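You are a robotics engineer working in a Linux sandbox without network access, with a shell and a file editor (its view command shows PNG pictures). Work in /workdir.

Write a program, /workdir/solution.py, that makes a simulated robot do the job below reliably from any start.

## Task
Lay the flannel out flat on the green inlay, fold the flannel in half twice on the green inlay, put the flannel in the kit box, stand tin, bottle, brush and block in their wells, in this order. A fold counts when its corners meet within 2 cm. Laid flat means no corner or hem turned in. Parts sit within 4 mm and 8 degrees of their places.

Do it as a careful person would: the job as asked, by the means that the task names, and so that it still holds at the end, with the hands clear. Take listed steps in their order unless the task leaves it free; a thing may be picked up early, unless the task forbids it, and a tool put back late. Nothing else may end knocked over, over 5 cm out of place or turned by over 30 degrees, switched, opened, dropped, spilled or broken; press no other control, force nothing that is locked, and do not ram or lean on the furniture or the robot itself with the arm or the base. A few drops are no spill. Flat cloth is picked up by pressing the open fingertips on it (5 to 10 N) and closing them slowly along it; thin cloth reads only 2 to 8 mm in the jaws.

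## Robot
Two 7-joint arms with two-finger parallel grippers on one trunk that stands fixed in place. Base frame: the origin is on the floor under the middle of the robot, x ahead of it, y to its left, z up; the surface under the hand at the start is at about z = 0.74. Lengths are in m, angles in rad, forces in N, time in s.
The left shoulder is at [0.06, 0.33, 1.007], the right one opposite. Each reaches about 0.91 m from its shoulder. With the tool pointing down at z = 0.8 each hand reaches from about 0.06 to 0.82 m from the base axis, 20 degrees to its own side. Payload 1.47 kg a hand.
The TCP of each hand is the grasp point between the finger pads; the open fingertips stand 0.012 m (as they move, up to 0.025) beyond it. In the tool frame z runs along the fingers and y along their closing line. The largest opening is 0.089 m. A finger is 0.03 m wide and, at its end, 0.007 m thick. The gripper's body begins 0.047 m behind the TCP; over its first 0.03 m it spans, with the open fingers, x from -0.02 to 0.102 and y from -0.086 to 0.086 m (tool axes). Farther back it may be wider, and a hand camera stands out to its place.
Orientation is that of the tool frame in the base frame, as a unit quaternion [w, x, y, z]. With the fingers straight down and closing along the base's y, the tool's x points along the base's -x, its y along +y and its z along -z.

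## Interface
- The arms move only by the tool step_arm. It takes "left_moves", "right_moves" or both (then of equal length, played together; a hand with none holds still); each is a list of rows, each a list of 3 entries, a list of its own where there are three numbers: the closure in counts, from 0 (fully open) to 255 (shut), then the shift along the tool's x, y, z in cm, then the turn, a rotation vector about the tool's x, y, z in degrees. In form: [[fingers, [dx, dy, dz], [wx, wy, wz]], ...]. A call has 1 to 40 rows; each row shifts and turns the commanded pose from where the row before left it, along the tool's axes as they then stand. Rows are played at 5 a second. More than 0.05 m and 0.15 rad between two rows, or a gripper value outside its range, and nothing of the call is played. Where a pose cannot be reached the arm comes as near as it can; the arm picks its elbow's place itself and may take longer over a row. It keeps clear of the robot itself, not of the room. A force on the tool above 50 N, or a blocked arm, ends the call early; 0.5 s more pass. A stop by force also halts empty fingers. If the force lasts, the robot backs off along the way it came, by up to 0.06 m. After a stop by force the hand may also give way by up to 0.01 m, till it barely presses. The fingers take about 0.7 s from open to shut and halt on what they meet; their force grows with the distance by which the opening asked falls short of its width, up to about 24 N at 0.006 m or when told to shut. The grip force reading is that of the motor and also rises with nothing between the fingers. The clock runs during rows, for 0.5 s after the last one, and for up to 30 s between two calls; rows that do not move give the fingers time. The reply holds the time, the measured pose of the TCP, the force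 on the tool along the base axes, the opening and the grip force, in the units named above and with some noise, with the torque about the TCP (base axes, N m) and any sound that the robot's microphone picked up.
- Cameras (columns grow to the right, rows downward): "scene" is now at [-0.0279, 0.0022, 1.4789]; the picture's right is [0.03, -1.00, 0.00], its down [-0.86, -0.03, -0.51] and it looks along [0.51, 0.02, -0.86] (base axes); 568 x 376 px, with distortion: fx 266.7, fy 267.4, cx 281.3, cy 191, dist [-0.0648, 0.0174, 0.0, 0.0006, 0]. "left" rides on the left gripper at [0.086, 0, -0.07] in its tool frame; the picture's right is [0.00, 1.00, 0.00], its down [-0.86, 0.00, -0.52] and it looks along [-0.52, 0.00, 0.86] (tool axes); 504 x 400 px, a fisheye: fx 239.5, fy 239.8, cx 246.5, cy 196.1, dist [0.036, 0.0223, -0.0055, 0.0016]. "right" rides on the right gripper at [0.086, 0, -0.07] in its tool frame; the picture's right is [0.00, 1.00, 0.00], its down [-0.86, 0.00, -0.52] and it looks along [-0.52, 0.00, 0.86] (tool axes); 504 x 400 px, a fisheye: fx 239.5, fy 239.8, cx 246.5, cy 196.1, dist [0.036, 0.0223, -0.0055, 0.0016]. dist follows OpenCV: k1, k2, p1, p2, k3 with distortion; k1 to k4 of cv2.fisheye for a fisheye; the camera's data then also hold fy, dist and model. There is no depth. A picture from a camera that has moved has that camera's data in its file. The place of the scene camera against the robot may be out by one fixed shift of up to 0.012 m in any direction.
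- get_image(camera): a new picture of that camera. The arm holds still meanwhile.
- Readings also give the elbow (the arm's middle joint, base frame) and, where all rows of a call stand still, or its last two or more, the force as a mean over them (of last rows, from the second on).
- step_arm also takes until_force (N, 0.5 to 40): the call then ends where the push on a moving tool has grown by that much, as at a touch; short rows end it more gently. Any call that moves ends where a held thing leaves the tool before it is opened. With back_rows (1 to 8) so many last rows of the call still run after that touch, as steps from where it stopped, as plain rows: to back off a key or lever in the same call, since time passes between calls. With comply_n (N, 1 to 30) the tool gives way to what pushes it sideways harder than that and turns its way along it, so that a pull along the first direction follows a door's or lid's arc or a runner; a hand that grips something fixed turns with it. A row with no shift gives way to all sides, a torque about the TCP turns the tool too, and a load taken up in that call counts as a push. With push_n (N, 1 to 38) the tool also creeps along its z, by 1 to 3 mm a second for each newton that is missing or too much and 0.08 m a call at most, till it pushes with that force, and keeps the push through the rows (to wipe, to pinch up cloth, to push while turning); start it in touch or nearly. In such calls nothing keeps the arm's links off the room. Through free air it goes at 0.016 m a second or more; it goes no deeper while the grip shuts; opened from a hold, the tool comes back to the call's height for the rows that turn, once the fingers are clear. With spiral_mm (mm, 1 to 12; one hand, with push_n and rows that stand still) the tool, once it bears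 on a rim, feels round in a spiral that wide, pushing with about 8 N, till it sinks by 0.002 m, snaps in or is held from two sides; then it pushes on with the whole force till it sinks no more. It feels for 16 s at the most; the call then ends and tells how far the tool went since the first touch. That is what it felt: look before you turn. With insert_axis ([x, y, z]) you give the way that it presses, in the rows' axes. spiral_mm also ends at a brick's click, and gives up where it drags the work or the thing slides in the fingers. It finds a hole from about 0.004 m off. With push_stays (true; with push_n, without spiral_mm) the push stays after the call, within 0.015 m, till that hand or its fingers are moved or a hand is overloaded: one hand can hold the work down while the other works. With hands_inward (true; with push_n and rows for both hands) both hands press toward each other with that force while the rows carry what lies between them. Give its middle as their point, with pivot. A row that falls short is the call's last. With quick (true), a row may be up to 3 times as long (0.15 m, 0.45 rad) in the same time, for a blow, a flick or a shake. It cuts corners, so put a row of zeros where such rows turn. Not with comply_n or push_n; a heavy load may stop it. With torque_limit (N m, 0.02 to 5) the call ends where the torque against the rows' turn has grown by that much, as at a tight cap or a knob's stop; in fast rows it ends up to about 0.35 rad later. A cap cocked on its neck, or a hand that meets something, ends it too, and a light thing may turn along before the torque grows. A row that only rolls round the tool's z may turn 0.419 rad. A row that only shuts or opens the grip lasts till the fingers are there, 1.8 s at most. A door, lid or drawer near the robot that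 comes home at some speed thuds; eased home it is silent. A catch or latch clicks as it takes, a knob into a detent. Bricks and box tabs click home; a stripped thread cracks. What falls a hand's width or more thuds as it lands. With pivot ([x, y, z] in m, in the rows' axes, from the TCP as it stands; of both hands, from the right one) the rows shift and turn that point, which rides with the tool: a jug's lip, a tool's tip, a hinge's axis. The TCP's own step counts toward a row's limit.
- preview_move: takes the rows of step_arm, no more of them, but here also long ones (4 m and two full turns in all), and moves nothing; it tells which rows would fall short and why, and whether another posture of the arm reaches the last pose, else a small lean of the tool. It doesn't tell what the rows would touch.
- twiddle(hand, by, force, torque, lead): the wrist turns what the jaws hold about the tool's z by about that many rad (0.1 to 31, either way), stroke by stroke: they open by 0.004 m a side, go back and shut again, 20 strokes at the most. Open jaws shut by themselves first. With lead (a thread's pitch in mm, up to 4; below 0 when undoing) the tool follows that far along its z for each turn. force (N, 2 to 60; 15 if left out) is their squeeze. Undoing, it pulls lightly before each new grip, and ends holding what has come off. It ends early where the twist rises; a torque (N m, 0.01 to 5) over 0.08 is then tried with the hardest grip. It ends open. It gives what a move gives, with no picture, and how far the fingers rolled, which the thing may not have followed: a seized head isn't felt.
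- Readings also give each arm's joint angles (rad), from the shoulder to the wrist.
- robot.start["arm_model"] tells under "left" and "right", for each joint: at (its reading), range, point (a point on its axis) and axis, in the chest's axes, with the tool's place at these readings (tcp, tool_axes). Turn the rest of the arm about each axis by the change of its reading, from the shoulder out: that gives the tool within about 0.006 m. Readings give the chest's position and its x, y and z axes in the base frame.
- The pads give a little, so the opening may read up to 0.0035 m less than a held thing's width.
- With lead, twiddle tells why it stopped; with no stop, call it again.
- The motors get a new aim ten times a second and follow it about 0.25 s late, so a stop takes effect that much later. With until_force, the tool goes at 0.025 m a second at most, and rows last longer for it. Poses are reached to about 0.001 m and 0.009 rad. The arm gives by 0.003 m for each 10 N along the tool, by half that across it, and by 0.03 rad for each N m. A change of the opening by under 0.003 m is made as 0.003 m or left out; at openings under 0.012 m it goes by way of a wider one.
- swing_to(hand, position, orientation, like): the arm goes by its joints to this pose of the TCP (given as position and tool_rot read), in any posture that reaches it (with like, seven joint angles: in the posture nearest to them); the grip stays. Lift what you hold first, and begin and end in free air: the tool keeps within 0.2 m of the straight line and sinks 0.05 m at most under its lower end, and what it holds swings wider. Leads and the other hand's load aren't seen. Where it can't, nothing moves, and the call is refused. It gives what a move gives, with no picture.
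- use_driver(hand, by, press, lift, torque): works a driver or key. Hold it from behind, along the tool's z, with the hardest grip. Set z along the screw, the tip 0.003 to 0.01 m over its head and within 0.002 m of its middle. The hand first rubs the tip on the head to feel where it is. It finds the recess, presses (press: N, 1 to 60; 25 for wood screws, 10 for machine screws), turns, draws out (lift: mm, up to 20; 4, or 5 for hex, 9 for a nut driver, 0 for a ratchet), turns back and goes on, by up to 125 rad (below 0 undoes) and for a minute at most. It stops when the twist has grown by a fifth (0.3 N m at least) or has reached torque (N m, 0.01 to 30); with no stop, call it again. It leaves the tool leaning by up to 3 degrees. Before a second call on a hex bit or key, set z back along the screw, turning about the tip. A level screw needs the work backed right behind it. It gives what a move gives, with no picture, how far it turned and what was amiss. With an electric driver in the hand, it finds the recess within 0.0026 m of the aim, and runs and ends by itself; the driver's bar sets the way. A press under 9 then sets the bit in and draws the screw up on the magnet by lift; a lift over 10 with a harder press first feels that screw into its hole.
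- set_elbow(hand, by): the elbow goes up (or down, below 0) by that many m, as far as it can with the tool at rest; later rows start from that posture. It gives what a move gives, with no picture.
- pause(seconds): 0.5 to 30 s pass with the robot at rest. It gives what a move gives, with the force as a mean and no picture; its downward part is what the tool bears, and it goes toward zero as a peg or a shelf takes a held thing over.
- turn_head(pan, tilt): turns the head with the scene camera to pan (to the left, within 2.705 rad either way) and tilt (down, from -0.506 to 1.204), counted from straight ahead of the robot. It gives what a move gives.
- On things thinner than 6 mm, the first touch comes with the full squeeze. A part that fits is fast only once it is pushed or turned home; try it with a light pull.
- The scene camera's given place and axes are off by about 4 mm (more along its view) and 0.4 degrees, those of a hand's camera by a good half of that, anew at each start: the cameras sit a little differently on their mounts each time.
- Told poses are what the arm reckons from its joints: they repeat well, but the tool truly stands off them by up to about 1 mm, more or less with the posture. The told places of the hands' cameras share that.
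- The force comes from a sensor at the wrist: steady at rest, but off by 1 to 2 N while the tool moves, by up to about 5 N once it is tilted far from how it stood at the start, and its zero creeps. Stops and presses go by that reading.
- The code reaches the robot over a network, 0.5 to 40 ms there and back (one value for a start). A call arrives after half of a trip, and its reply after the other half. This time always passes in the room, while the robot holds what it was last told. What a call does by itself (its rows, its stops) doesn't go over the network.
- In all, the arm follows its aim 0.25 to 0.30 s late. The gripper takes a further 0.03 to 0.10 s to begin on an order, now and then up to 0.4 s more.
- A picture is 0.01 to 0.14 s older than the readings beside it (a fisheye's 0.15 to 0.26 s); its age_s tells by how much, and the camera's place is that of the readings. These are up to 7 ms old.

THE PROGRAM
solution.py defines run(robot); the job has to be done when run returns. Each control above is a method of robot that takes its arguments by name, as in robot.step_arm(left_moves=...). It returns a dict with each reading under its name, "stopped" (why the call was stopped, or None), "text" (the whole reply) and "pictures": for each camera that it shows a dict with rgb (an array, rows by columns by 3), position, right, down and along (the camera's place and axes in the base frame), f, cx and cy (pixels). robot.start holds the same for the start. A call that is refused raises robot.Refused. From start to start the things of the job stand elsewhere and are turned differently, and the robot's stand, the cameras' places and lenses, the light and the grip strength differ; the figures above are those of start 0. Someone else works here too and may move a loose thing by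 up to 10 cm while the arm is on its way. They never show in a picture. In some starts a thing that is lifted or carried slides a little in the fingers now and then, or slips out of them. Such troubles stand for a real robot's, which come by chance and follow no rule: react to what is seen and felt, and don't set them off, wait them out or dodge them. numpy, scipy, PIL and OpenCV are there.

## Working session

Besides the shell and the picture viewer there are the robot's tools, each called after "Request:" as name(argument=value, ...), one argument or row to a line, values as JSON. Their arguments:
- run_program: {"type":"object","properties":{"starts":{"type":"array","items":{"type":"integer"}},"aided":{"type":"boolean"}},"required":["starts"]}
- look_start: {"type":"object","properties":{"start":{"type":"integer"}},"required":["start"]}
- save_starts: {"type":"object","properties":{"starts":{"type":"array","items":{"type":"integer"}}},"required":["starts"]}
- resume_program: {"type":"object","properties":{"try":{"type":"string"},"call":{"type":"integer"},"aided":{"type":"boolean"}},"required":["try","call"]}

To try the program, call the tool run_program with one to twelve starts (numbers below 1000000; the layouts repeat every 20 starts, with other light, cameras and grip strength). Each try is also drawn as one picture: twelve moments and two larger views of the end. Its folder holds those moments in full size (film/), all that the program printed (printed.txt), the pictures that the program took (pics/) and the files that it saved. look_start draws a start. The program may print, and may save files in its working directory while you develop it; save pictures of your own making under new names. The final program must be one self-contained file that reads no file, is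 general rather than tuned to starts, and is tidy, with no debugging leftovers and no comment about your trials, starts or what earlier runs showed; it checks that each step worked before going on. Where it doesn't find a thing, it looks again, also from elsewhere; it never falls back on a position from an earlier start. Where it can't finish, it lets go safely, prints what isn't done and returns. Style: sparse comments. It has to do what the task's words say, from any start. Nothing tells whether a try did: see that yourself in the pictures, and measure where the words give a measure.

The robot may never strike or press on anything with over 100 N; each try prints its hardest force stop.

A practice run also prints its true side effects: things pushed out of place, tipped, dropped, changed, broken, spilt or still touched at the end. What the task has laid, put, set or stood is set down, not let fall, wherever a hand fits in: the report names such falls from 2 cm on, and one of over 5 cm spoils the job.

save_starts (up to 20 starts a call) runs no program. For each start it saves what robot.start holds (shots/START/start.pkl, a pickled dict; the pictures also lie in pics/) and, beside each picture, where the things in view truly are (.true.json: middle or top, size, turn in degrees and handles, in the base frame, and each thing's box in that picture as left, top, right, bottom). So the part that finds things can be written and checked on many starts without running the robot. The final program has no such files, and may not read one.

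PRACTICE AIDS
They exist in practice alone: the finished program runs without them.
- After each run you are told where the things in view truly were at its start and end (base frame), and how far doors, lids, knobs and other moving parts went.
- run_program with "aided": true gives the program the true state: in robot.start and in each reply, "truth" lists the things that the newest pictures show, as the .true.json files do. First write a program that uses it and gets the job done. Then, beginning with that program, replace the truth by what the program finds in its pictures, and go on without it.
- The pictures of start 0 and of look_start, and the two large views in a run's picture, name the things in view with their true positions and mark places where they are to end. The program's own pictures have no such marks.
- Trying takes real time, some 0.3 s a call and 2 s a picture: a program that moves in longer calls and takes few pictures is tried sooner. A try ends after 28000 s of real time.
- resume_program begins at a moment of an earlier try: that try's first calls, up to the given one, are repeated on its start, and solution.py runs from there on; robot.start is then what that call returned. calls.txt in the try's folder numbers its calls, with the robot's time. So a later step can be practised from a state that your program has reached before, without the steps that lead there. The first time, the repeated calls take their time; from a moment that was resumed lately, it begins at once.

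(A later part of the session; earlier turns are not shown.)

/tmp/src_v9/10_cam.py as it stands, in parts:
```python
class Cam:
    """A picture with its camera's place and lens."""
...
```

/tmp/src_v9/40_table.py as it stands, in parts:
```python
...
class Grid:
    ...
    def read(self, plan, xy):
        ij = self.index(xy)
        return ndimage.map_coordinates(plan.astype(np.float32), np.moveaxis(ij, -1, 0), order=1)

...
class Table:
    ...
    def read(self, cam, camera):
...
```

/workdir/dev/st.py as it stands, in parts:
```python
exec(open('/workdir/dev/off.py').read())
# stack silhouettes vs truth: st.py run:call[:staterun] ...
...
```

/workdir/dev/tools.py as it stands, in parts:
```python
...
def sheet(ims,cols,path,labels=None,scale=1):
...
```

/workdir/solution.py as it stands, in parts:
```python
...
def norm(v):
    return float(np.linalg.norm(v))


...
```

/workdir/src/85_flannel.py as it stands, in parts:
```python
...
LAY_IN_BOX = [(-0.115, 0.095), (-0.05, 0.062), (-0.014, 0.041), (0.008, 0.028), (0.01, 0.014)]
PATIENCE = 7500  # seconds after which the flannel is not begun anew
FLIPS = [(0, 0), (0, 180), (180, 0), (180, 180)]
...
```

```bash
cd /workdir && cat > /tmp/fin.py <<'EOF'
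import numpy as np
D={108:([[0.368,-0.067,0.748],[0.354,-0.072,0.747],[0.354,-0.069,0.752],[0.353,-0.075,0.751]],(0.432,-0.176),180,[(0.499,-0.272),(0.449,-0.272),(0.403,-0.272),(0.357,-0.273)],1),
109:([[0.36,-0.062,0.747],[0.368,-0.068,0.763],[0.353,-0.075,0.75],[0.365,-0.066,0.757]],(0.452,-0.156),-168,[(0.537,-0.236),(0.488,-0.248),(0.444,-0.256),(0.398,-0.266)],-78),
110:([[0.308,-0.187,0.752],[0.306,-0.252,0.75],[0.326,-0.18,0.76],[0.306,-0.194,0.754]],(0.425,-0.256),-88,[(0.52,-0.188),(0.521,-0.238),(0.522,-0.283),(0.525,-0.327)],92),
111:([[0.345,-0.087,0.748],[0.353,-0.091,0.747],[0.356,-0.102,0.77],[0.339,-0.094,0.756]],(0.396,-0.21),168,[(0.441,-0.319),(0.392,-0.308),(0.348,-0.298),(0.302,-0.289)],78),
112:([[0.316,-0.039,0.756],[0.322,-0.027,0.75],[0.311,-0.026,0.748],[0.316,-0.042,0.751]],(0.363,-0.156),167,[(0.405,-0.265),(0.355,-0.254),(0.312,-0.243),(0.267,-0.232)],166),
114:([[0.407,-0.01,0.757],[0.404,-0.014,0.747],[0.388,-0.014,0.747],[0.406,-0.013,0.756]],(0.435,-0.142),163,[(0.469,-0.254),(0.422,-0.239),(0.379,-0.226),(0.335,-0.212)],-17),
115:([[0.373,-0.306,0.752],[0.386,-0.283,0.764],[0.381,-0.266,0.747],[0.373,-0.292,0.755]],(0.444,-0.317),-10,[(0.397,-0.211),(0.445,-0.218),(0.49,-0.226),(0.535,-0.234)],170),
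116:([[0.432,-0.219,0.764],[0.414,-0.224,0.751],[0.416,-0.226,0.758],[0.421,-0.223,0.761]],(0.475,-0.278),-17,[(0.44,-0.166),(0.488,-0.18),(0.531,-0.193),(0.575,-0.206)],-107),
117:([[0.349,-0.069,0.764],[0.338,-0.081,0.748],[0.332,-0.068,0.751],[0.345,-0.068,0.754]],(0.41,-0.178),177,[(0.472,-0.278),(0.422,-0.276),(0.377,-0.274),(0.331,-0.271)],-93),
118:([[0.275,-0.146,0.761],[0.262,-0.15,0.75],[0.256,-0.166,0.752],[0.274,-0.144,0.752]],(0.386,-0.205),-82,[(0.473,-0.126),(0.48,-0.176),(0.486,-0.219),(0.493,-0.265)],8),
119:([[0.345,-0.1,0.762],[0.363,-0.108,0.747],[0.333,-0.101,0.753],[0.345,-0.106,0.757]],(0.448,-0.164),-86,[(0.54,-0.092),(0.544,-0.142),(0.546,-0.187),(0.55,-0.233)],-176)}
for s,(C,m,y,I,by) in D.items():
    C=np.array(C); a=np.radians(y); R=np.array([[np.cos(a),-np.sin(a)],[np.sin(a),np.cos(a)]])
    W=np.array([(x,.097) for x in(-.066,-.016,.029,.075)])@R.T+m
    print(s,'xy %.0f 3d %.0f'%tuple(1e3*max(np.linalg.norm((p-q)[:k]) for p in C for q in C) for k in(2,3)),'items mm',np.round(1e3*np.linalg.norm(W-I,axis=1),1),'block deg',(by-y+45)%90-45)
EOF
python /tmp/fin.py; for d in runs/073_*; do echo $d $(cat $d/printed.txt | head -3); done; ls runs/073_start110/film runs/073_start110/pics | head -24; ls runs/073_start110/pics | tail -4; ls -l --time-style=full-iso -d runs/073_* | awk '{print $7,$9}'; cmp solution.py runs/073_start110/solution.py && echo same
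```

```text
108 xy 17 3d 17 items mm [1.4 1.4 1.  0. ] block deg 1
109 xy 17 3d 21 items mm [1.2 0.5 0.9 0.9] block deg 0
110 xy 75 3d 75 items mm [1.4 1.4 1.7 0.7] block deg 0
111 xy 19 3d 29 items mm [0.7 0.6 1.  0.6] block deg 0
112 xy 17 3d 17 items mm [0.6 1.8 1.4 2. ] block deg -1
114 xy 19 3d 22 items mm [0.8 0.4 0.3 0.8] block deg 0
115 xy 41 3d 41 items mm [1.5 0.7 0.8 0.6] block deg 0
116 xy 19 3d 23 items mm [0.3 0.6 0.7 1.2] block deg 0
117 xy 17 3d 23 items mm [1.2 1.1 1.2 1. ] block deg 0
118 xy 28 3d 29 items mm [0.2 0.4 1.2 0.9] block deg 0
119 xy 31 3d 31 items mm [0.6 0.8 1.1 0.9] block deg 0
runs/073_start108
runs/073_start109
runs/073_start110
runs/073_start111
runs/073_start112
runs/073_start113 Not put away: flannel, tin, bottle, brush, block (the flannel does not lie flat)
runs/073_start114
runs/073_start115
runs/073_start116
runs/073_start117
runs/073_start118
runs/073_start119
runs/073_start110/film:
00_0s.png
01_40s.png
02_80s.png
03_120s.png
04_174s.png
05_254s.png
06_409s.png
07_565s.png
08_739s.png
09_869s.png
10_1020s.png
11_1146s.png

runs/073_start110/pics:
000_left.json
000_left.png
000_right.json
000_right.png
000_scene.json
000_scene.png
006_left.json
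006_left.png
009_left.json
653_right.json
653_right.png
655_right.json
655_right.png
02:53:38.917794336 runs/073_start108
03:22:49.701858326 runs/073_start109
03:19:41.473851446 runs/073_start110
02:30:06.381742709 runs/073_start111
02:23:45.025728771 runs/073_start112
03:39:53.925895760 runs/073_start113
02:15:55.117711596 runs/073_start114
03:55:05.649929083 runs/073_start115
02:11:47.149702533 runs/073_start116
02:11:35.977702125 runs/073_start117
03:12:42.793836144 runs/073_start118
03:07:12.249824063 runs/073_start119
same
```

View /workdir/runs/073_start110/film.png

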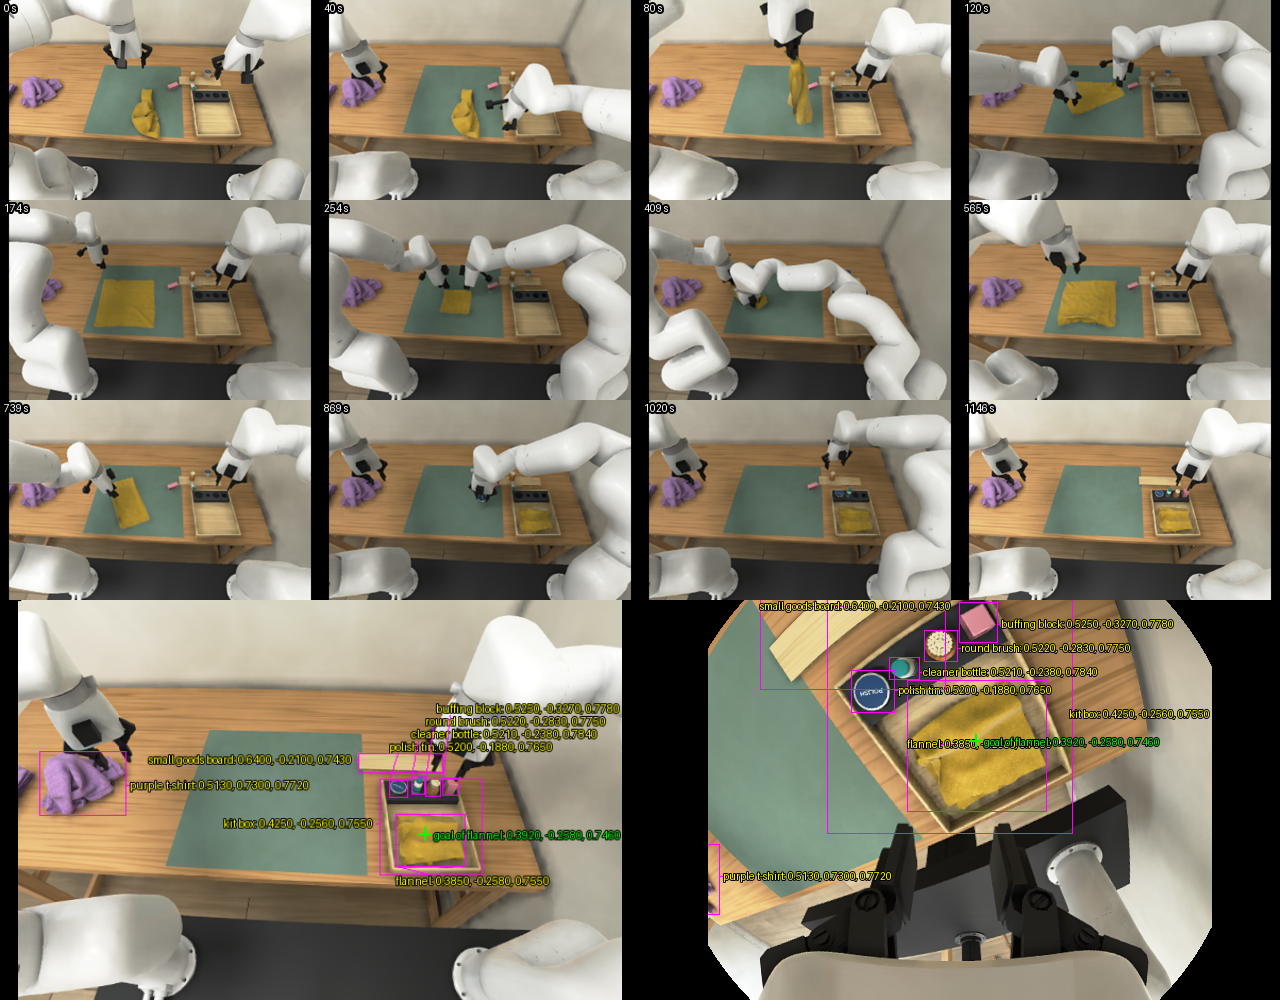

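View /workdir/runs/073_start113/film.png

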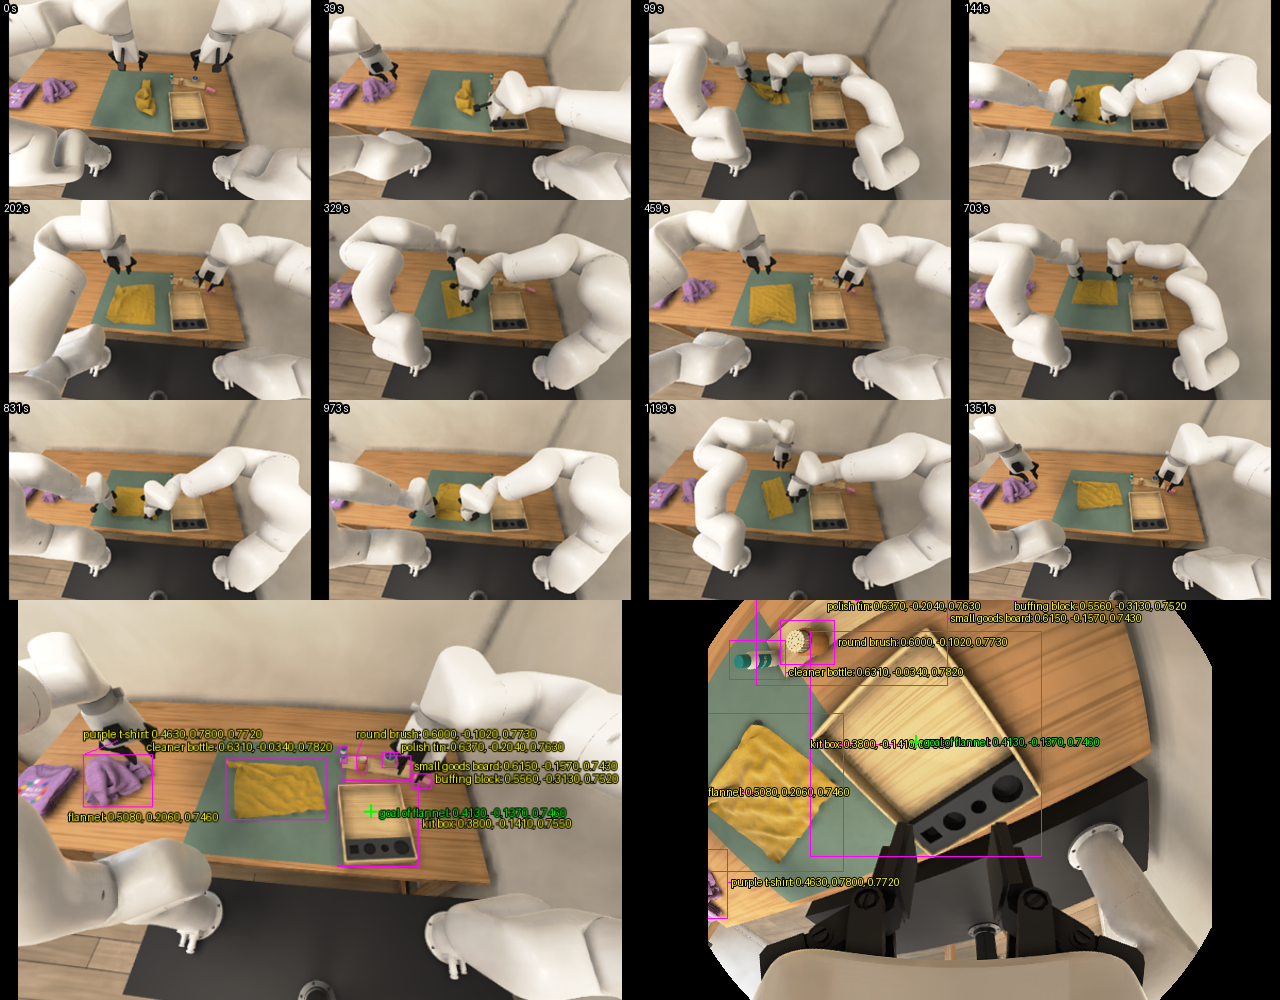

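```bash
cd /workdir && cat runs/073_start110/pics/006_left.json | head -c 900; echo; ls runs/073_start110; sed -n 1,5p runs/073_start110/calls.txt; cat runs/073_start110/printed.txt | head; sed -n 1,67p src/10_cam.py; cat dev/off.py | head -50
python - <<'EOF'
from PIL import Image, ImageDraw
S=[108,109,111,112,114,115,116,117,118,119]
W=Image.new('RGB',(4*400,3*320),'white')
for i,s in enumerate(S):
    im=Image.open(f'/workdir/runs/073_start{s}/film.png').crop((700,600,1220,1000)).resize((400,308)); ImageDraw.Draw(im).text((5,5),str(s),fill='red'); W.paste(im,(i%4*400,i//4*320))
W.save('/tmp/ends.png')
EOF
```

```text
{"position": [0.5009, 0.2042, 1.1587], "right": [-0.0053, -1.0, -0.0012], "down": [-0.9498, 0.0046, 0.313], "along": [-0.313, 0.0028, -0.9498], "f": 239.5, "cx": 246.5, "cy": 196.1, "fy": 239.8, "dist": [0.036, 0.0223, -0.0055, 0.0016], "model": "fisheye", "age_s": 0.174}
calls.txt
film
film.png
pics
printed.txt
solution.py
1 4.0 s swing_to
2 8.5 s swing_to
3 9.7 s step_arm
4 11.2 s step_arm
5 11.2 s get_image
class Cam:
    """A picture with its camera's place and lens."""

    def __init__(self, pic):
        self.rgb = np.ascontiguousarray(pic['rgb'])
        self.pos = np.array(pic['position'], float)
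        axes = np.array([pic['right'], pic['down'], pic['along']], float).T
        u, _, vt = np.linalg.svd(axes)
        self.rot = u @ vt
        self.told = (self.pos, self.rot)
        self.f = np.array([pic['f'], pic.get('fy', pic['f'])], float)
        self.c = np.array([pic['cx'], pic['cy']], float)
        self.k = np.zeros(5)
        dist = np.array(pic.get('dist', []), float)
        self.k[:len(dist)] = dist
        self.fisheye = pic.get('model') == 'fisheye'
        self.h, self.w = self.rgb.shape[:2]

    def mounted(self, error):
        """Move the camera by its mount's error: a shift and a turn in the camera's own axes."""
        self.pos = self.told[0] + self.told[1] @ error[:3]
        self.rot = self.told[1] @ turn(error[3:])
        return self

    def sample(self, image, pts, fill=0.0):
        px = self.project(pts)
        return ndimage.map_coordinates(image.astype(np.float32), [px[..., 1], px[..., 0]], order=1, cval=fill)

    def project(self, pts):
        q = (np.asarray(pts, float) - self.pos) @ self.rot
        k = self.k
        if self.fisheye:
            r = np.hypot(q[..., 0], q[..., 1]) + 1e-12
            t = np.minimum(np.arctan2(r, q[..., 2]), 1.6)
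            t2 = t * t
            xy = q[..., :2] * (t * (1 + t2 * (k[0] + t2 * (k[1] + t2 * (k[2] + t2 * k[3])))) / r)[..., None]
        else:
            z = np.maximum(q[..., 2], 1e-3)
            x, y = q[..., 0] / z, q[..., 1] / z
            r2 = np.minimum(x * x + y * y, 4.0)
            s = 1 + r2 * (k[0] + r2 * (k[1] + r2 * k[4]))
            xy = np.stack([x * s + 2 * k[2] * x * y + k[3] * (r2 + 2 * x * x),
                           y * s + k[2] * (r2 + 2 * y * y) + 2 * k[3] * x * y], -1)
        return xy * self.f + self.c

    def rays(self, px):
        px = np.asarray(px, float)
        xy = (px - self.c) / self.f
        k = self.k
        if self.fisheye:
            rd = np.linalg.norm(xy, axis=-1) + 1e-12
            t = rd.copy()
            for _ in range(12):
                t2 = t * t
                t = rd / (1 + t2 * (k[0] + t2 * (k[1] + t2 * (k[2] + t2 * k[3]))))
            d = np.concatenate([xy * (np.sin(t) / rd)[..., None], np.cos(t)[..., None]], -1)
        else:
            u = cv2.undistortPoints(xy.reshape(-1, 1, 2), np.eye(3), k).reshape(xy.shape)
            d = np.concatenate([u, np.ones_like(u[..., :1])], -1)
            d /= np.linalg.norm(d, axis=-1, keepdims=True)
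        return d @ self.rot.T

    def on_plane(self, px, z):
        d = self.rays(px)
        return self.pos + d * ((z - self.pos[2]) / np.minimum(d[..., 2], -1e-3))[..., None]


import glob
for f in sorted(glob.glob('/workdir/src/*.py')): exec(open(f).read())
exec(open('/workdir/dev/tools.py').read().replace("exec(open('/workdir/dev/cam.py').read())",""))
class Fake:
    Refused=Exception
    def __init__(s,i): s.start=pickle.load(open(f'/workdir/shots/{i}/start.pkl','rb'))
    def get_image(s,camera): return {'pictures':s.start['pictures']}
def plan_img(grid,cam,z=0.74): return np.ascontiguousarray(np.clip(grid.warp(cam,cam.rgb,z),0,255).astype(np.uint8)[::-1,::-1,::-1])
def ppx(grid,xy):
    ij=grid.index(xy); return (int(round(grid.shape[1]-1-ij[1])),int(round(grid.shape[0]-1-ij[0])))
def plans(pattern,cols,G=None,scale=1,path='/tmp/a.png',tags=None):
    "ortho views of saved pictures with true corners"
    ims=[];lb=[]
    for run in sorted(glob.glob(pattern),key=lambda s:int(s.split('start')[-1])):
        n=int(run.split('start')[-1]); g=np.array(truth(n%20)['green inlay']['top'][:2]); grid=Grid(g-[0.27,0.27],g+[0.25,0.29],0.002); row=[]
        for f,d in pk(run+'/p*.pkl'):
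            tag=f.split('_')[-1][:-4]
            if tags and not any(tag.startswith(x) for x in tags): continue
            c=Cam(d['pic']); im=plan_img(grid,c)
            if tag=='taut': im=cv2.resize(c.rgb[:,60:460,::-1],grid.shape[::-1])
            else:
              for x in d['truth'] or []:
                if x['name']=='flannel':
                    for k,p in enumerate(x['own_corners']): cv2.circle(im,ppx(grid,p),4,(0,0,255),1); cv2.putText(im,str(k),np.add(ppx(grid,p),4),0,0.4,(255,0,0))
            row.append((im,f.split('start')[1][:-4] if tag!='start' else str(n)))
        row=row[:cols]; row+=[(np.zeros((9,9,3),np.uint8),'')]*(cols-len(row))
        ims+=[r[0] for r in row]; lb+=[r[1] for r in row]
    return ims,lb
def replay(run):
    "table with calibration from a survey run, and a reader of its pictures"
    n=int(run.split('start')[-1])%20; f=Fake(n); rig=Rig(f); t=Table(rig); t.survey(t.read(Cam(f.start['pictures']['scene']),'scene'))
    def rd(d):
        rig.now=d['last']; return t.read(Cam(d['pic']),d['cam'])
    t.fit_mounts([(d['cam'],rd(d)) for f,d in pk(run+'/p*_cal*.pkl')])
    return t,rd
def saved(run):
    "table with the run's saved calibration, and a reader of its pictures"
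    n=int(run.split('start')[-1])%20; f=Fake(n); rig=Rig(f); t=Table(rig); t.survey(t.read(Cam(f.start['pictures']['scene']),'scene'))
    t.__dict__.update(pickle.load(open(run+'/state.pkl','rb'))['table'])
    def rd(k):
        d=pickle.load(open(glob.glob(run+'/p%03d_*.pkl'%k)[0],'rb')); rig.now=d['last']; c=t.read(Cam(d['pic']),d['cam'])
        x=[x for x in d['truth'] or [] if x['name']=='flannel']; c.C=np.array(x[0]['own_corners']) if x else None; c.fl=x and x[0]; c.last=d['last']; return c
    return t,rd
```

View /tmp/ends.png

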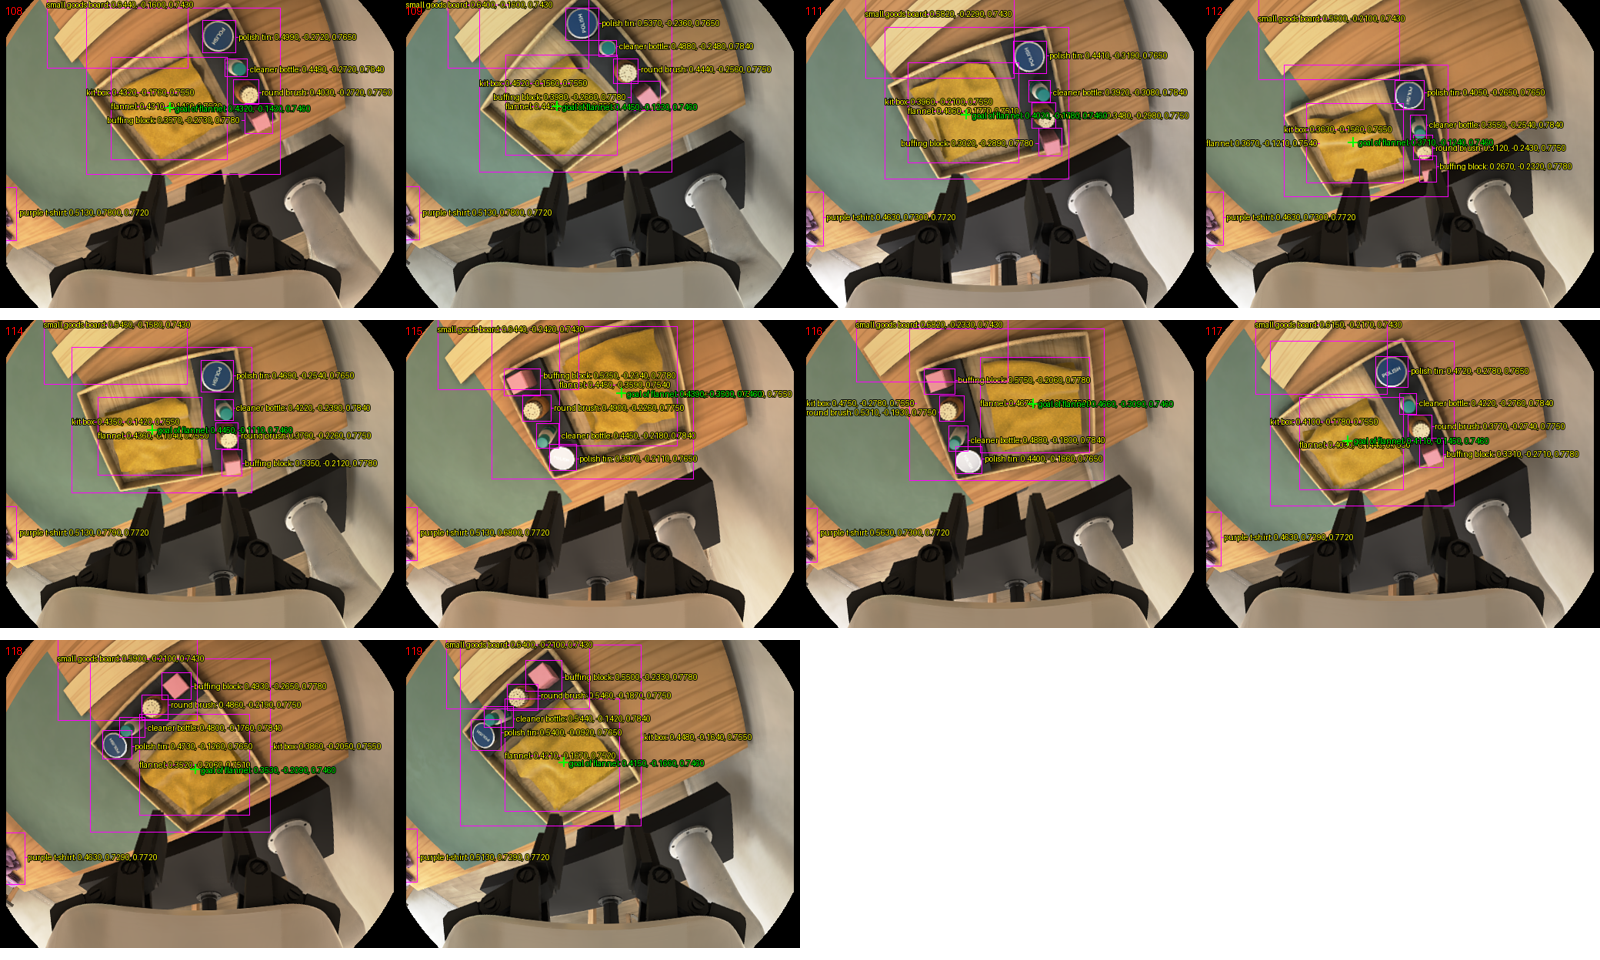

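```bash
cd /workdir && cat > /tmp/tr.py <<'EOF'
exec(open('/workdir/dev/off.py').read())
import json
from PIL import Image
def load(f):
    d=json.load(open(f)); d['rgb']=np.array(Image.open(f[:-4]+'png').convert('RGB')); return Cam(d)
ims=[];lb=[]
for s in range(108,120):
    F=sorted(glob.glob(f'runs/073_start{s}/pics/*.json'),key=lambda f:int(f.split('/')[-1].split('_')[0])); P=[json.load(open(f)) for f in F]
    N=[int(f.split('/')[-1].split('_')[0]) for f in F]
    low=[i for i,(f,p) in enumerate(zip(F,P)) if 'left' in f and 0.85<p['position'][2]<0.905 and i and any('left' in F[j] and abs(P[j]['position'][2]-p['position'][2]-0.06)<0.015 and norm(np.subtract(P[j]['position'],p['position'])[:2])<0.015 for j in range(max(i-2,0),i))]
    print(s,[(N[i],'+R' if 'right' in F[i+1] and abs(P[i+1]['position'][2]-P[i]['position'][2])<0.01 else '') for i in low],'last',N[-1])
    for i in low:
        for j in (i,i+1):
            if abs(P[j]['position'][2]-P[i]['position'][2])<0.01 and j==i:
                c=load(F[j]); ims.append(cv2.resize(c.rgb[:,:,::-1],(300,238))); lb.append('%d %d'%(s,N[j]))
sheet(ims,6,'/tmp/a.png',lb,1)
W=[]
for s in (115,116):
    F=sorted(glob.glob(f'runs/073_start{s}/pics/*right.png'))[-3:]
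    W.append(np.hstack([cv2.imread(f) for f in F]))
cv2.imwrite('/tmp/b.png',np.vstack(W))
EOF
python /tmp/tr.py
```

```text
108 [] last 551
109 [] last 680
110 [] last 655
111 [] last 448
112 [] last 453
113 [] last 804
114 [] last 362
115 [] last 980
116 [] last 347
117 [] last 366
118 [] last 587
119 [] last 604
Traceback (most recent call last):
  File "/tmp/tr.py", line 16, in <module>
    sheet(ims,6,'/tmp/a.png',lb,1)
    ~~~~~^^^^^^^^^^^^^^^^^^^^^^^^^
  File "<string>", line 19, in sheet
ValueError: max() iterable argument is empty
```

View /tmp/a.png

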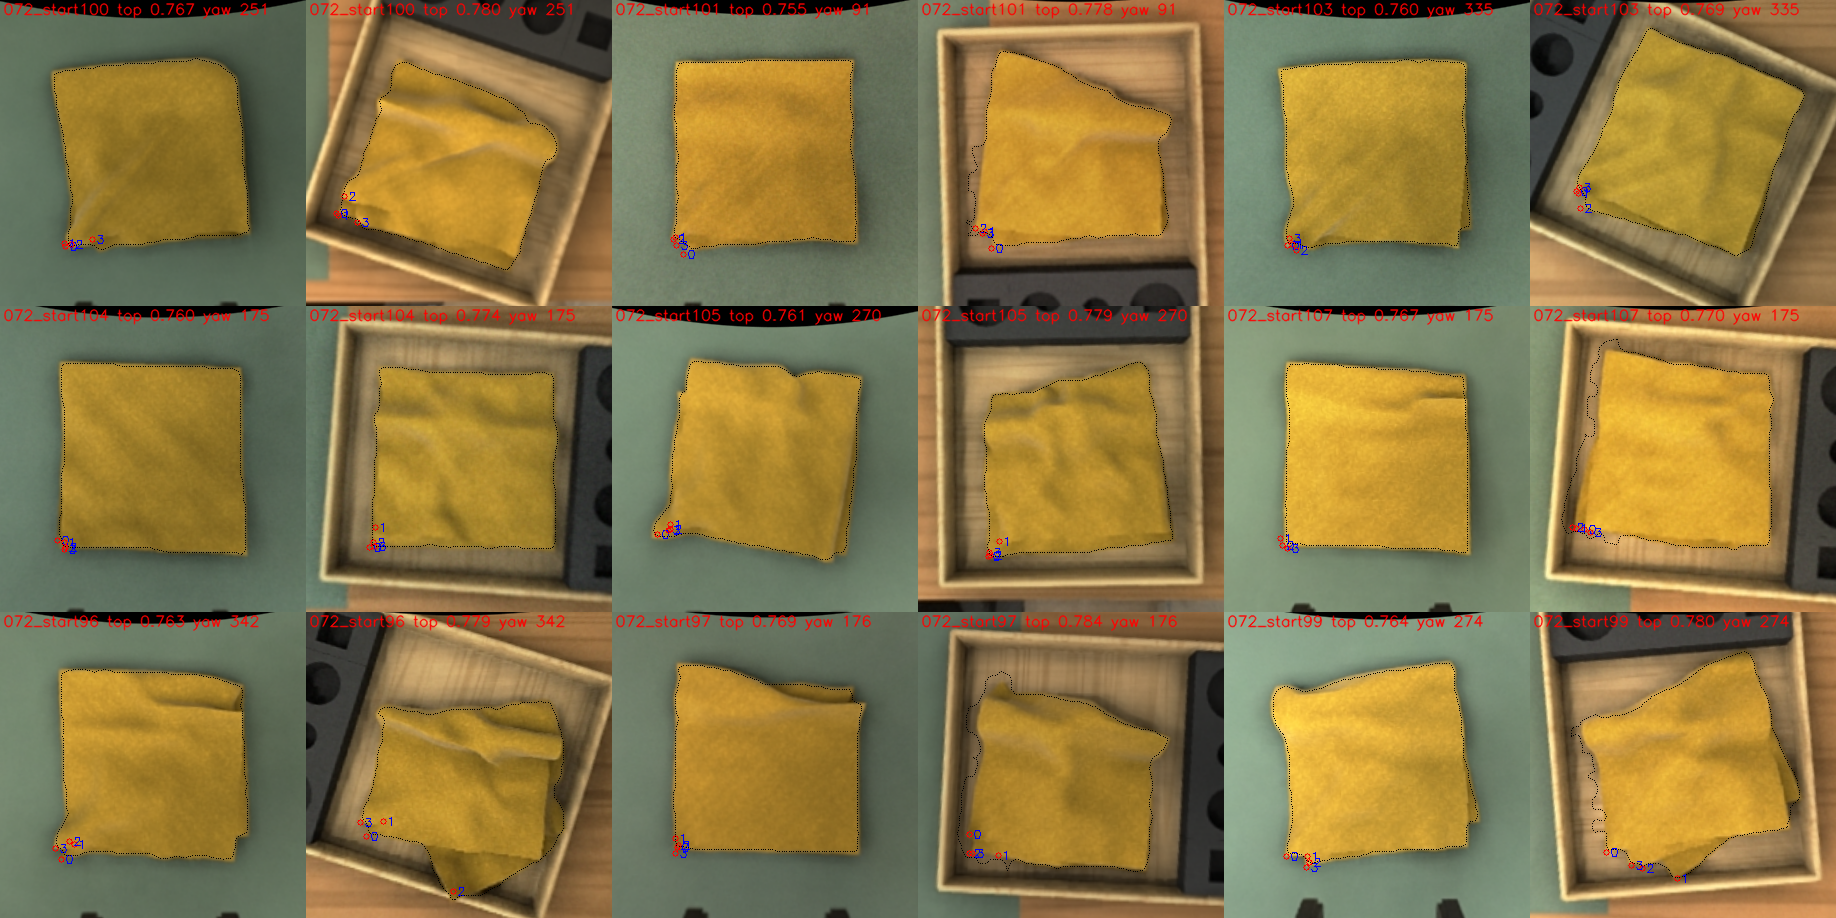

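View /tmp/b.png

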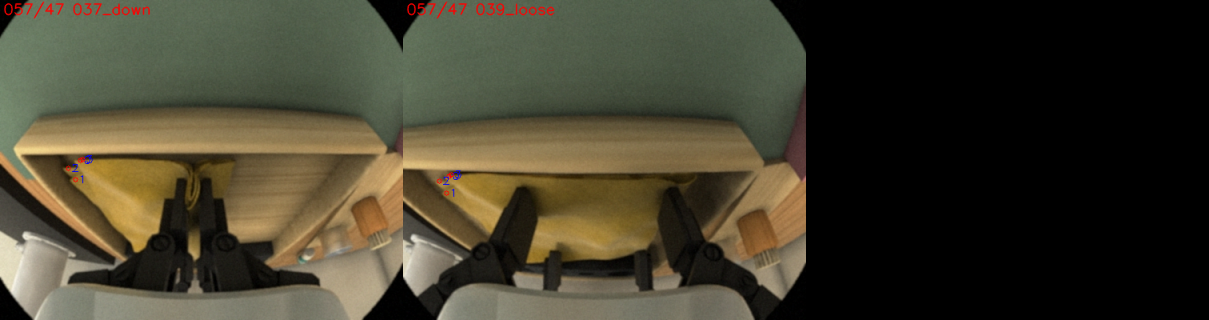

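```bash
cd /workdir && python - <<'EOF'
import glob,json
F=sorted(glob.glob('runs/073_start116/pics/*.json'),key=lambda f:int(f.split('/')[-1].split('_')[0]))
for f in F[25:70]: print(f.split('/')[-1],json.load(open(f))['position'])
EOF
```

```text
082_left.json [0.5018, 0.1364, 0.9288]
083_right.json [0.5939, 0.0142, 0.9284]
097_left.json [0.5106, 0.1223, 1.1597]
100_left.json [0.6504, 0.0876, 0.9282]
101_right.json [0.3925, 0.0735, 0.9287]
109_left.json [0.5071, 0.1197, 1.1591]
111_left.json [0.3225, 0.1988, 0.9276]
112_right.json [0.6181, -0.0693, 0.9275]
120_left.json [0.5106, 0.1206, 1.1594]
123_left.json [0.5147, 0.3551, 0.9275]
124_right.json [0.5298, 0.0648, 0.9269]
134_left.json [0.5198, 0.1212, 1.16]
139_left.json [0.4501, 0.2665, 0.9063]
140_right.json [0.5825, -0.0219, 0.9061]
154_left.json [0.4838, 0.0698, 1.0]
157_right.json [0.5065, -0.2751, 1.04]
160_left.json [0.5074, 0.2293, 0.909]
161_right.json [0.5016, -0.0891, 0.9089]
166_left.json [0.507, 0.2281, 0.8467]
167_right.json [0.5023, -0.0877, 0.8454]
169_right.json [0.3141, -0.4101, 0.9985]
177_right.json [0.4665, -0.3096, 1.0398]
181_right.json [0.593, -0.2111, 1.1581]
183_right.json [0.7171, -0.0346, 1.0599]
185_right.json [0.7017, -0.3119, 1.0589]
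187_right.json [0.4398, -0.2773, 0.9347]
189_right.json [0.5447, -0.1227, 0.935]
192_right.json [0.3606, -0.0927, 0.9342]
194_right.json [0.6211, -0.1839, 0.9345]
196_right.json [0.7869, -0.27, 0.9346]
200_right.json [0.6381, -0.385, 0.9344]
204_right.json [0.7168, -0.2067, 0.9348]
216_right.json [0.4603, -0.2835, 0.9346]
218_right.json [0.5707, -0.1342, 0.935]
220_right.json [0.3882, -0.0978, 0.9356]
222_right.json [0.633, -0.2331, 0.9341]
224_right.json [0.7895, -0.3333, 0.9349]
229_right.json [0.6319, -0.4334, 0.9347]
232_right.json [0.7629, -0.3287, 0.9371]
245_right.json [0.4993, -0.297, 0.9344]
247_right.json [0.6194, -0.1554, 0.9345]
249_right.json [0.4379, -0.1071, 0.9351]
251_right.json [0.6174, -0.1108, 0.9341]
253_right.json [0.7927, -0.1756, 0.9349]
255_right.json [0.6588, -0.3066, 0.9355]
```

```bash
cd /workdir && cat > /tmp/tr.py <<'EOF'
exec(open('/workdir/dev/off.py').read())
import json
from PIL import Image
def load(f):
    d=json.load(open(f)); d['rgb']=np.array(Image.open(f[:-4]+'png').convert('RGB')); return Cam(d)
ims=[];lb=[]
for s in range(108,120):
    F=sorted(glob.glob(f'runs/073_start{s}/pics/*.json'),key=lambda f:int(f.split('/')[-1].split('_')[0])); P=[np.array(json.load(open(f))['position']) for f in F]
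    N=[int(f.split('/')[-1].split('_')[0]) for f in F]; ev=[]
    hov=[i for i in range(len(F)-1) if 'left' in F[i] and 'right' in F[i+1] and abs(P[i][2]-.909)<.006 and abs(P[i+1][2]-.909)<.006 and abs(norm(P[i]-P[i+1])-.318)<.008 and abs(P[i][0]-P[i+1][0])<.1]
    hov=[i for i in hov if 'right' in F[i-1] and P[i-1][2]>1.0]
    for i in hov:
        j=i+2; t=''
        while P[j][2]<.86: t+='L' if 'left' in F[j] else 'R'; j+=1
        carried='right' in F[j] and P[j][2]<1.07
        ev.append((N[i],t,'carried' if carried else 'refused'))
        if s in(110,115,118,119) or not carried:
            if t: ims.append(cv2.resize(load(F[i+2]).rgb[:,:,::-1],(300,238))); lb.append('%d %d %s %s'%(s,N[i],t,ev[-1][2]))
    print(s,ev)
sheet(ims,6,'/tmp/a.png',lb,1)
W=[]
for s in (115,116):
    F=sorted(glob.glob(f'runs/073_start{s}/pics/*right.png'))[-3:]
    W.append(np.hstack([cv2.imread(f) for f in F]))
cv2.imwrite('/tmp/b.png',np.vstack(W))
EOF
rm /tmp/a.png /tmp/b.png; python /tmp/tr.py
```

```text
108 [(371, 'LR', 'carried')]
109 [(477, 'LR', 'carried')]
110 [(178, '', 'refused'), (460, 'LR', 'carried')]
111 [(265, 'LR', 'carried')]
112 [(189, '', 'refused'), (209, 'LR', 'carried')]
113 []
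114 [(182, 'LR', 'carried')]
115 [(840, 'LR', 'carried')]
116 [(160, 'LR', 'carried')]
117 [(172, 'LR', 'carried')]
118 [(410, 'LR', 'carried')]
119 [(379, 'LR', 'carried')]
```

View /tmp/a.png

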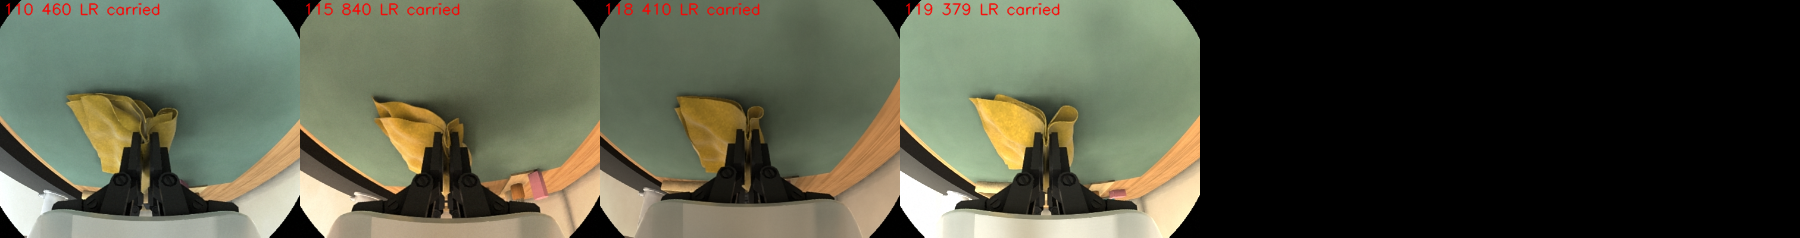

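View /tmp/b.png

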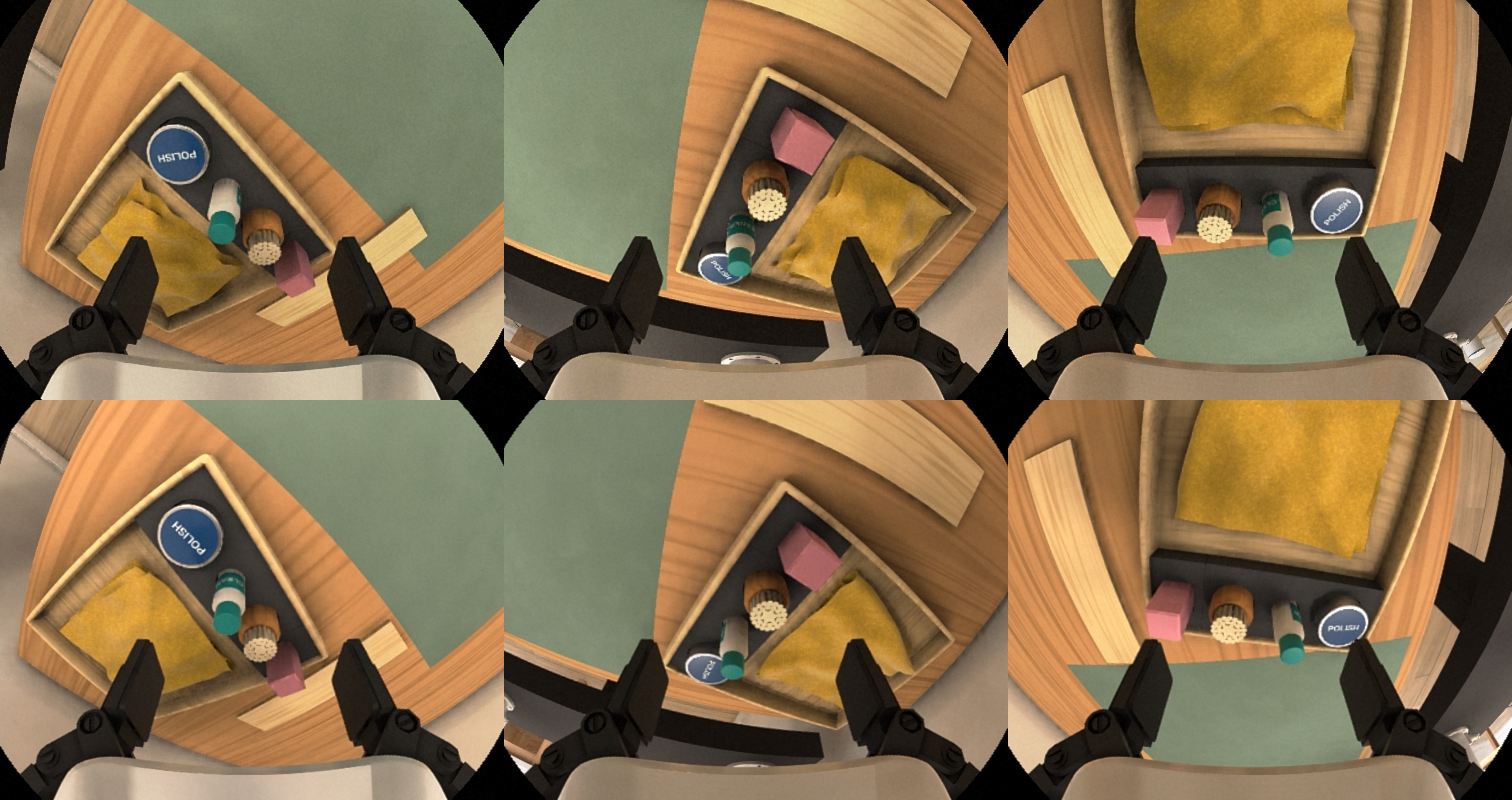

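```bash
cd /workdir && sed -i 's/^PATIENCE = 7500 /PATIENCE = 23000 /' src/85_flannel.py && cat src/*.py > solution.py && diff runs/073_start116/solution.py solution.py; python -c "
ns={}; exec(compile(open('solution.py').read(),'solution.py','exec'),ns); print(callable(ns['run']), ns['PATIENCE'])"; grep -nE "truth|pickle|imwrite|[^_]open\(|#" solution.py
```

```text
1796c1796
< PATIENCE = 7500  # seconds after which the flannel is not begun anew
---
> PATIENCE = 23000  # seconds after which the flannel is not begun anew
True 23000
201:# Balls that wrap a gripper and its camera: x, y, z in the tool's axes, and radius.
379:                    twist = a1 + wrap(h1 - a1) - a0 - wrap(h0 - a0)  # never through the wrist's end stop
838:        rates = np.c_[normals, swing, outline, ~outline]  # per shift, turn, and blur of the two kinds of edge
1793:# Ways of the fingertips while they lay hanging cloth down: distance along the table, and height.
1796:PATIENCE = 23000  # seconds after which the flannel is not begun anew
```

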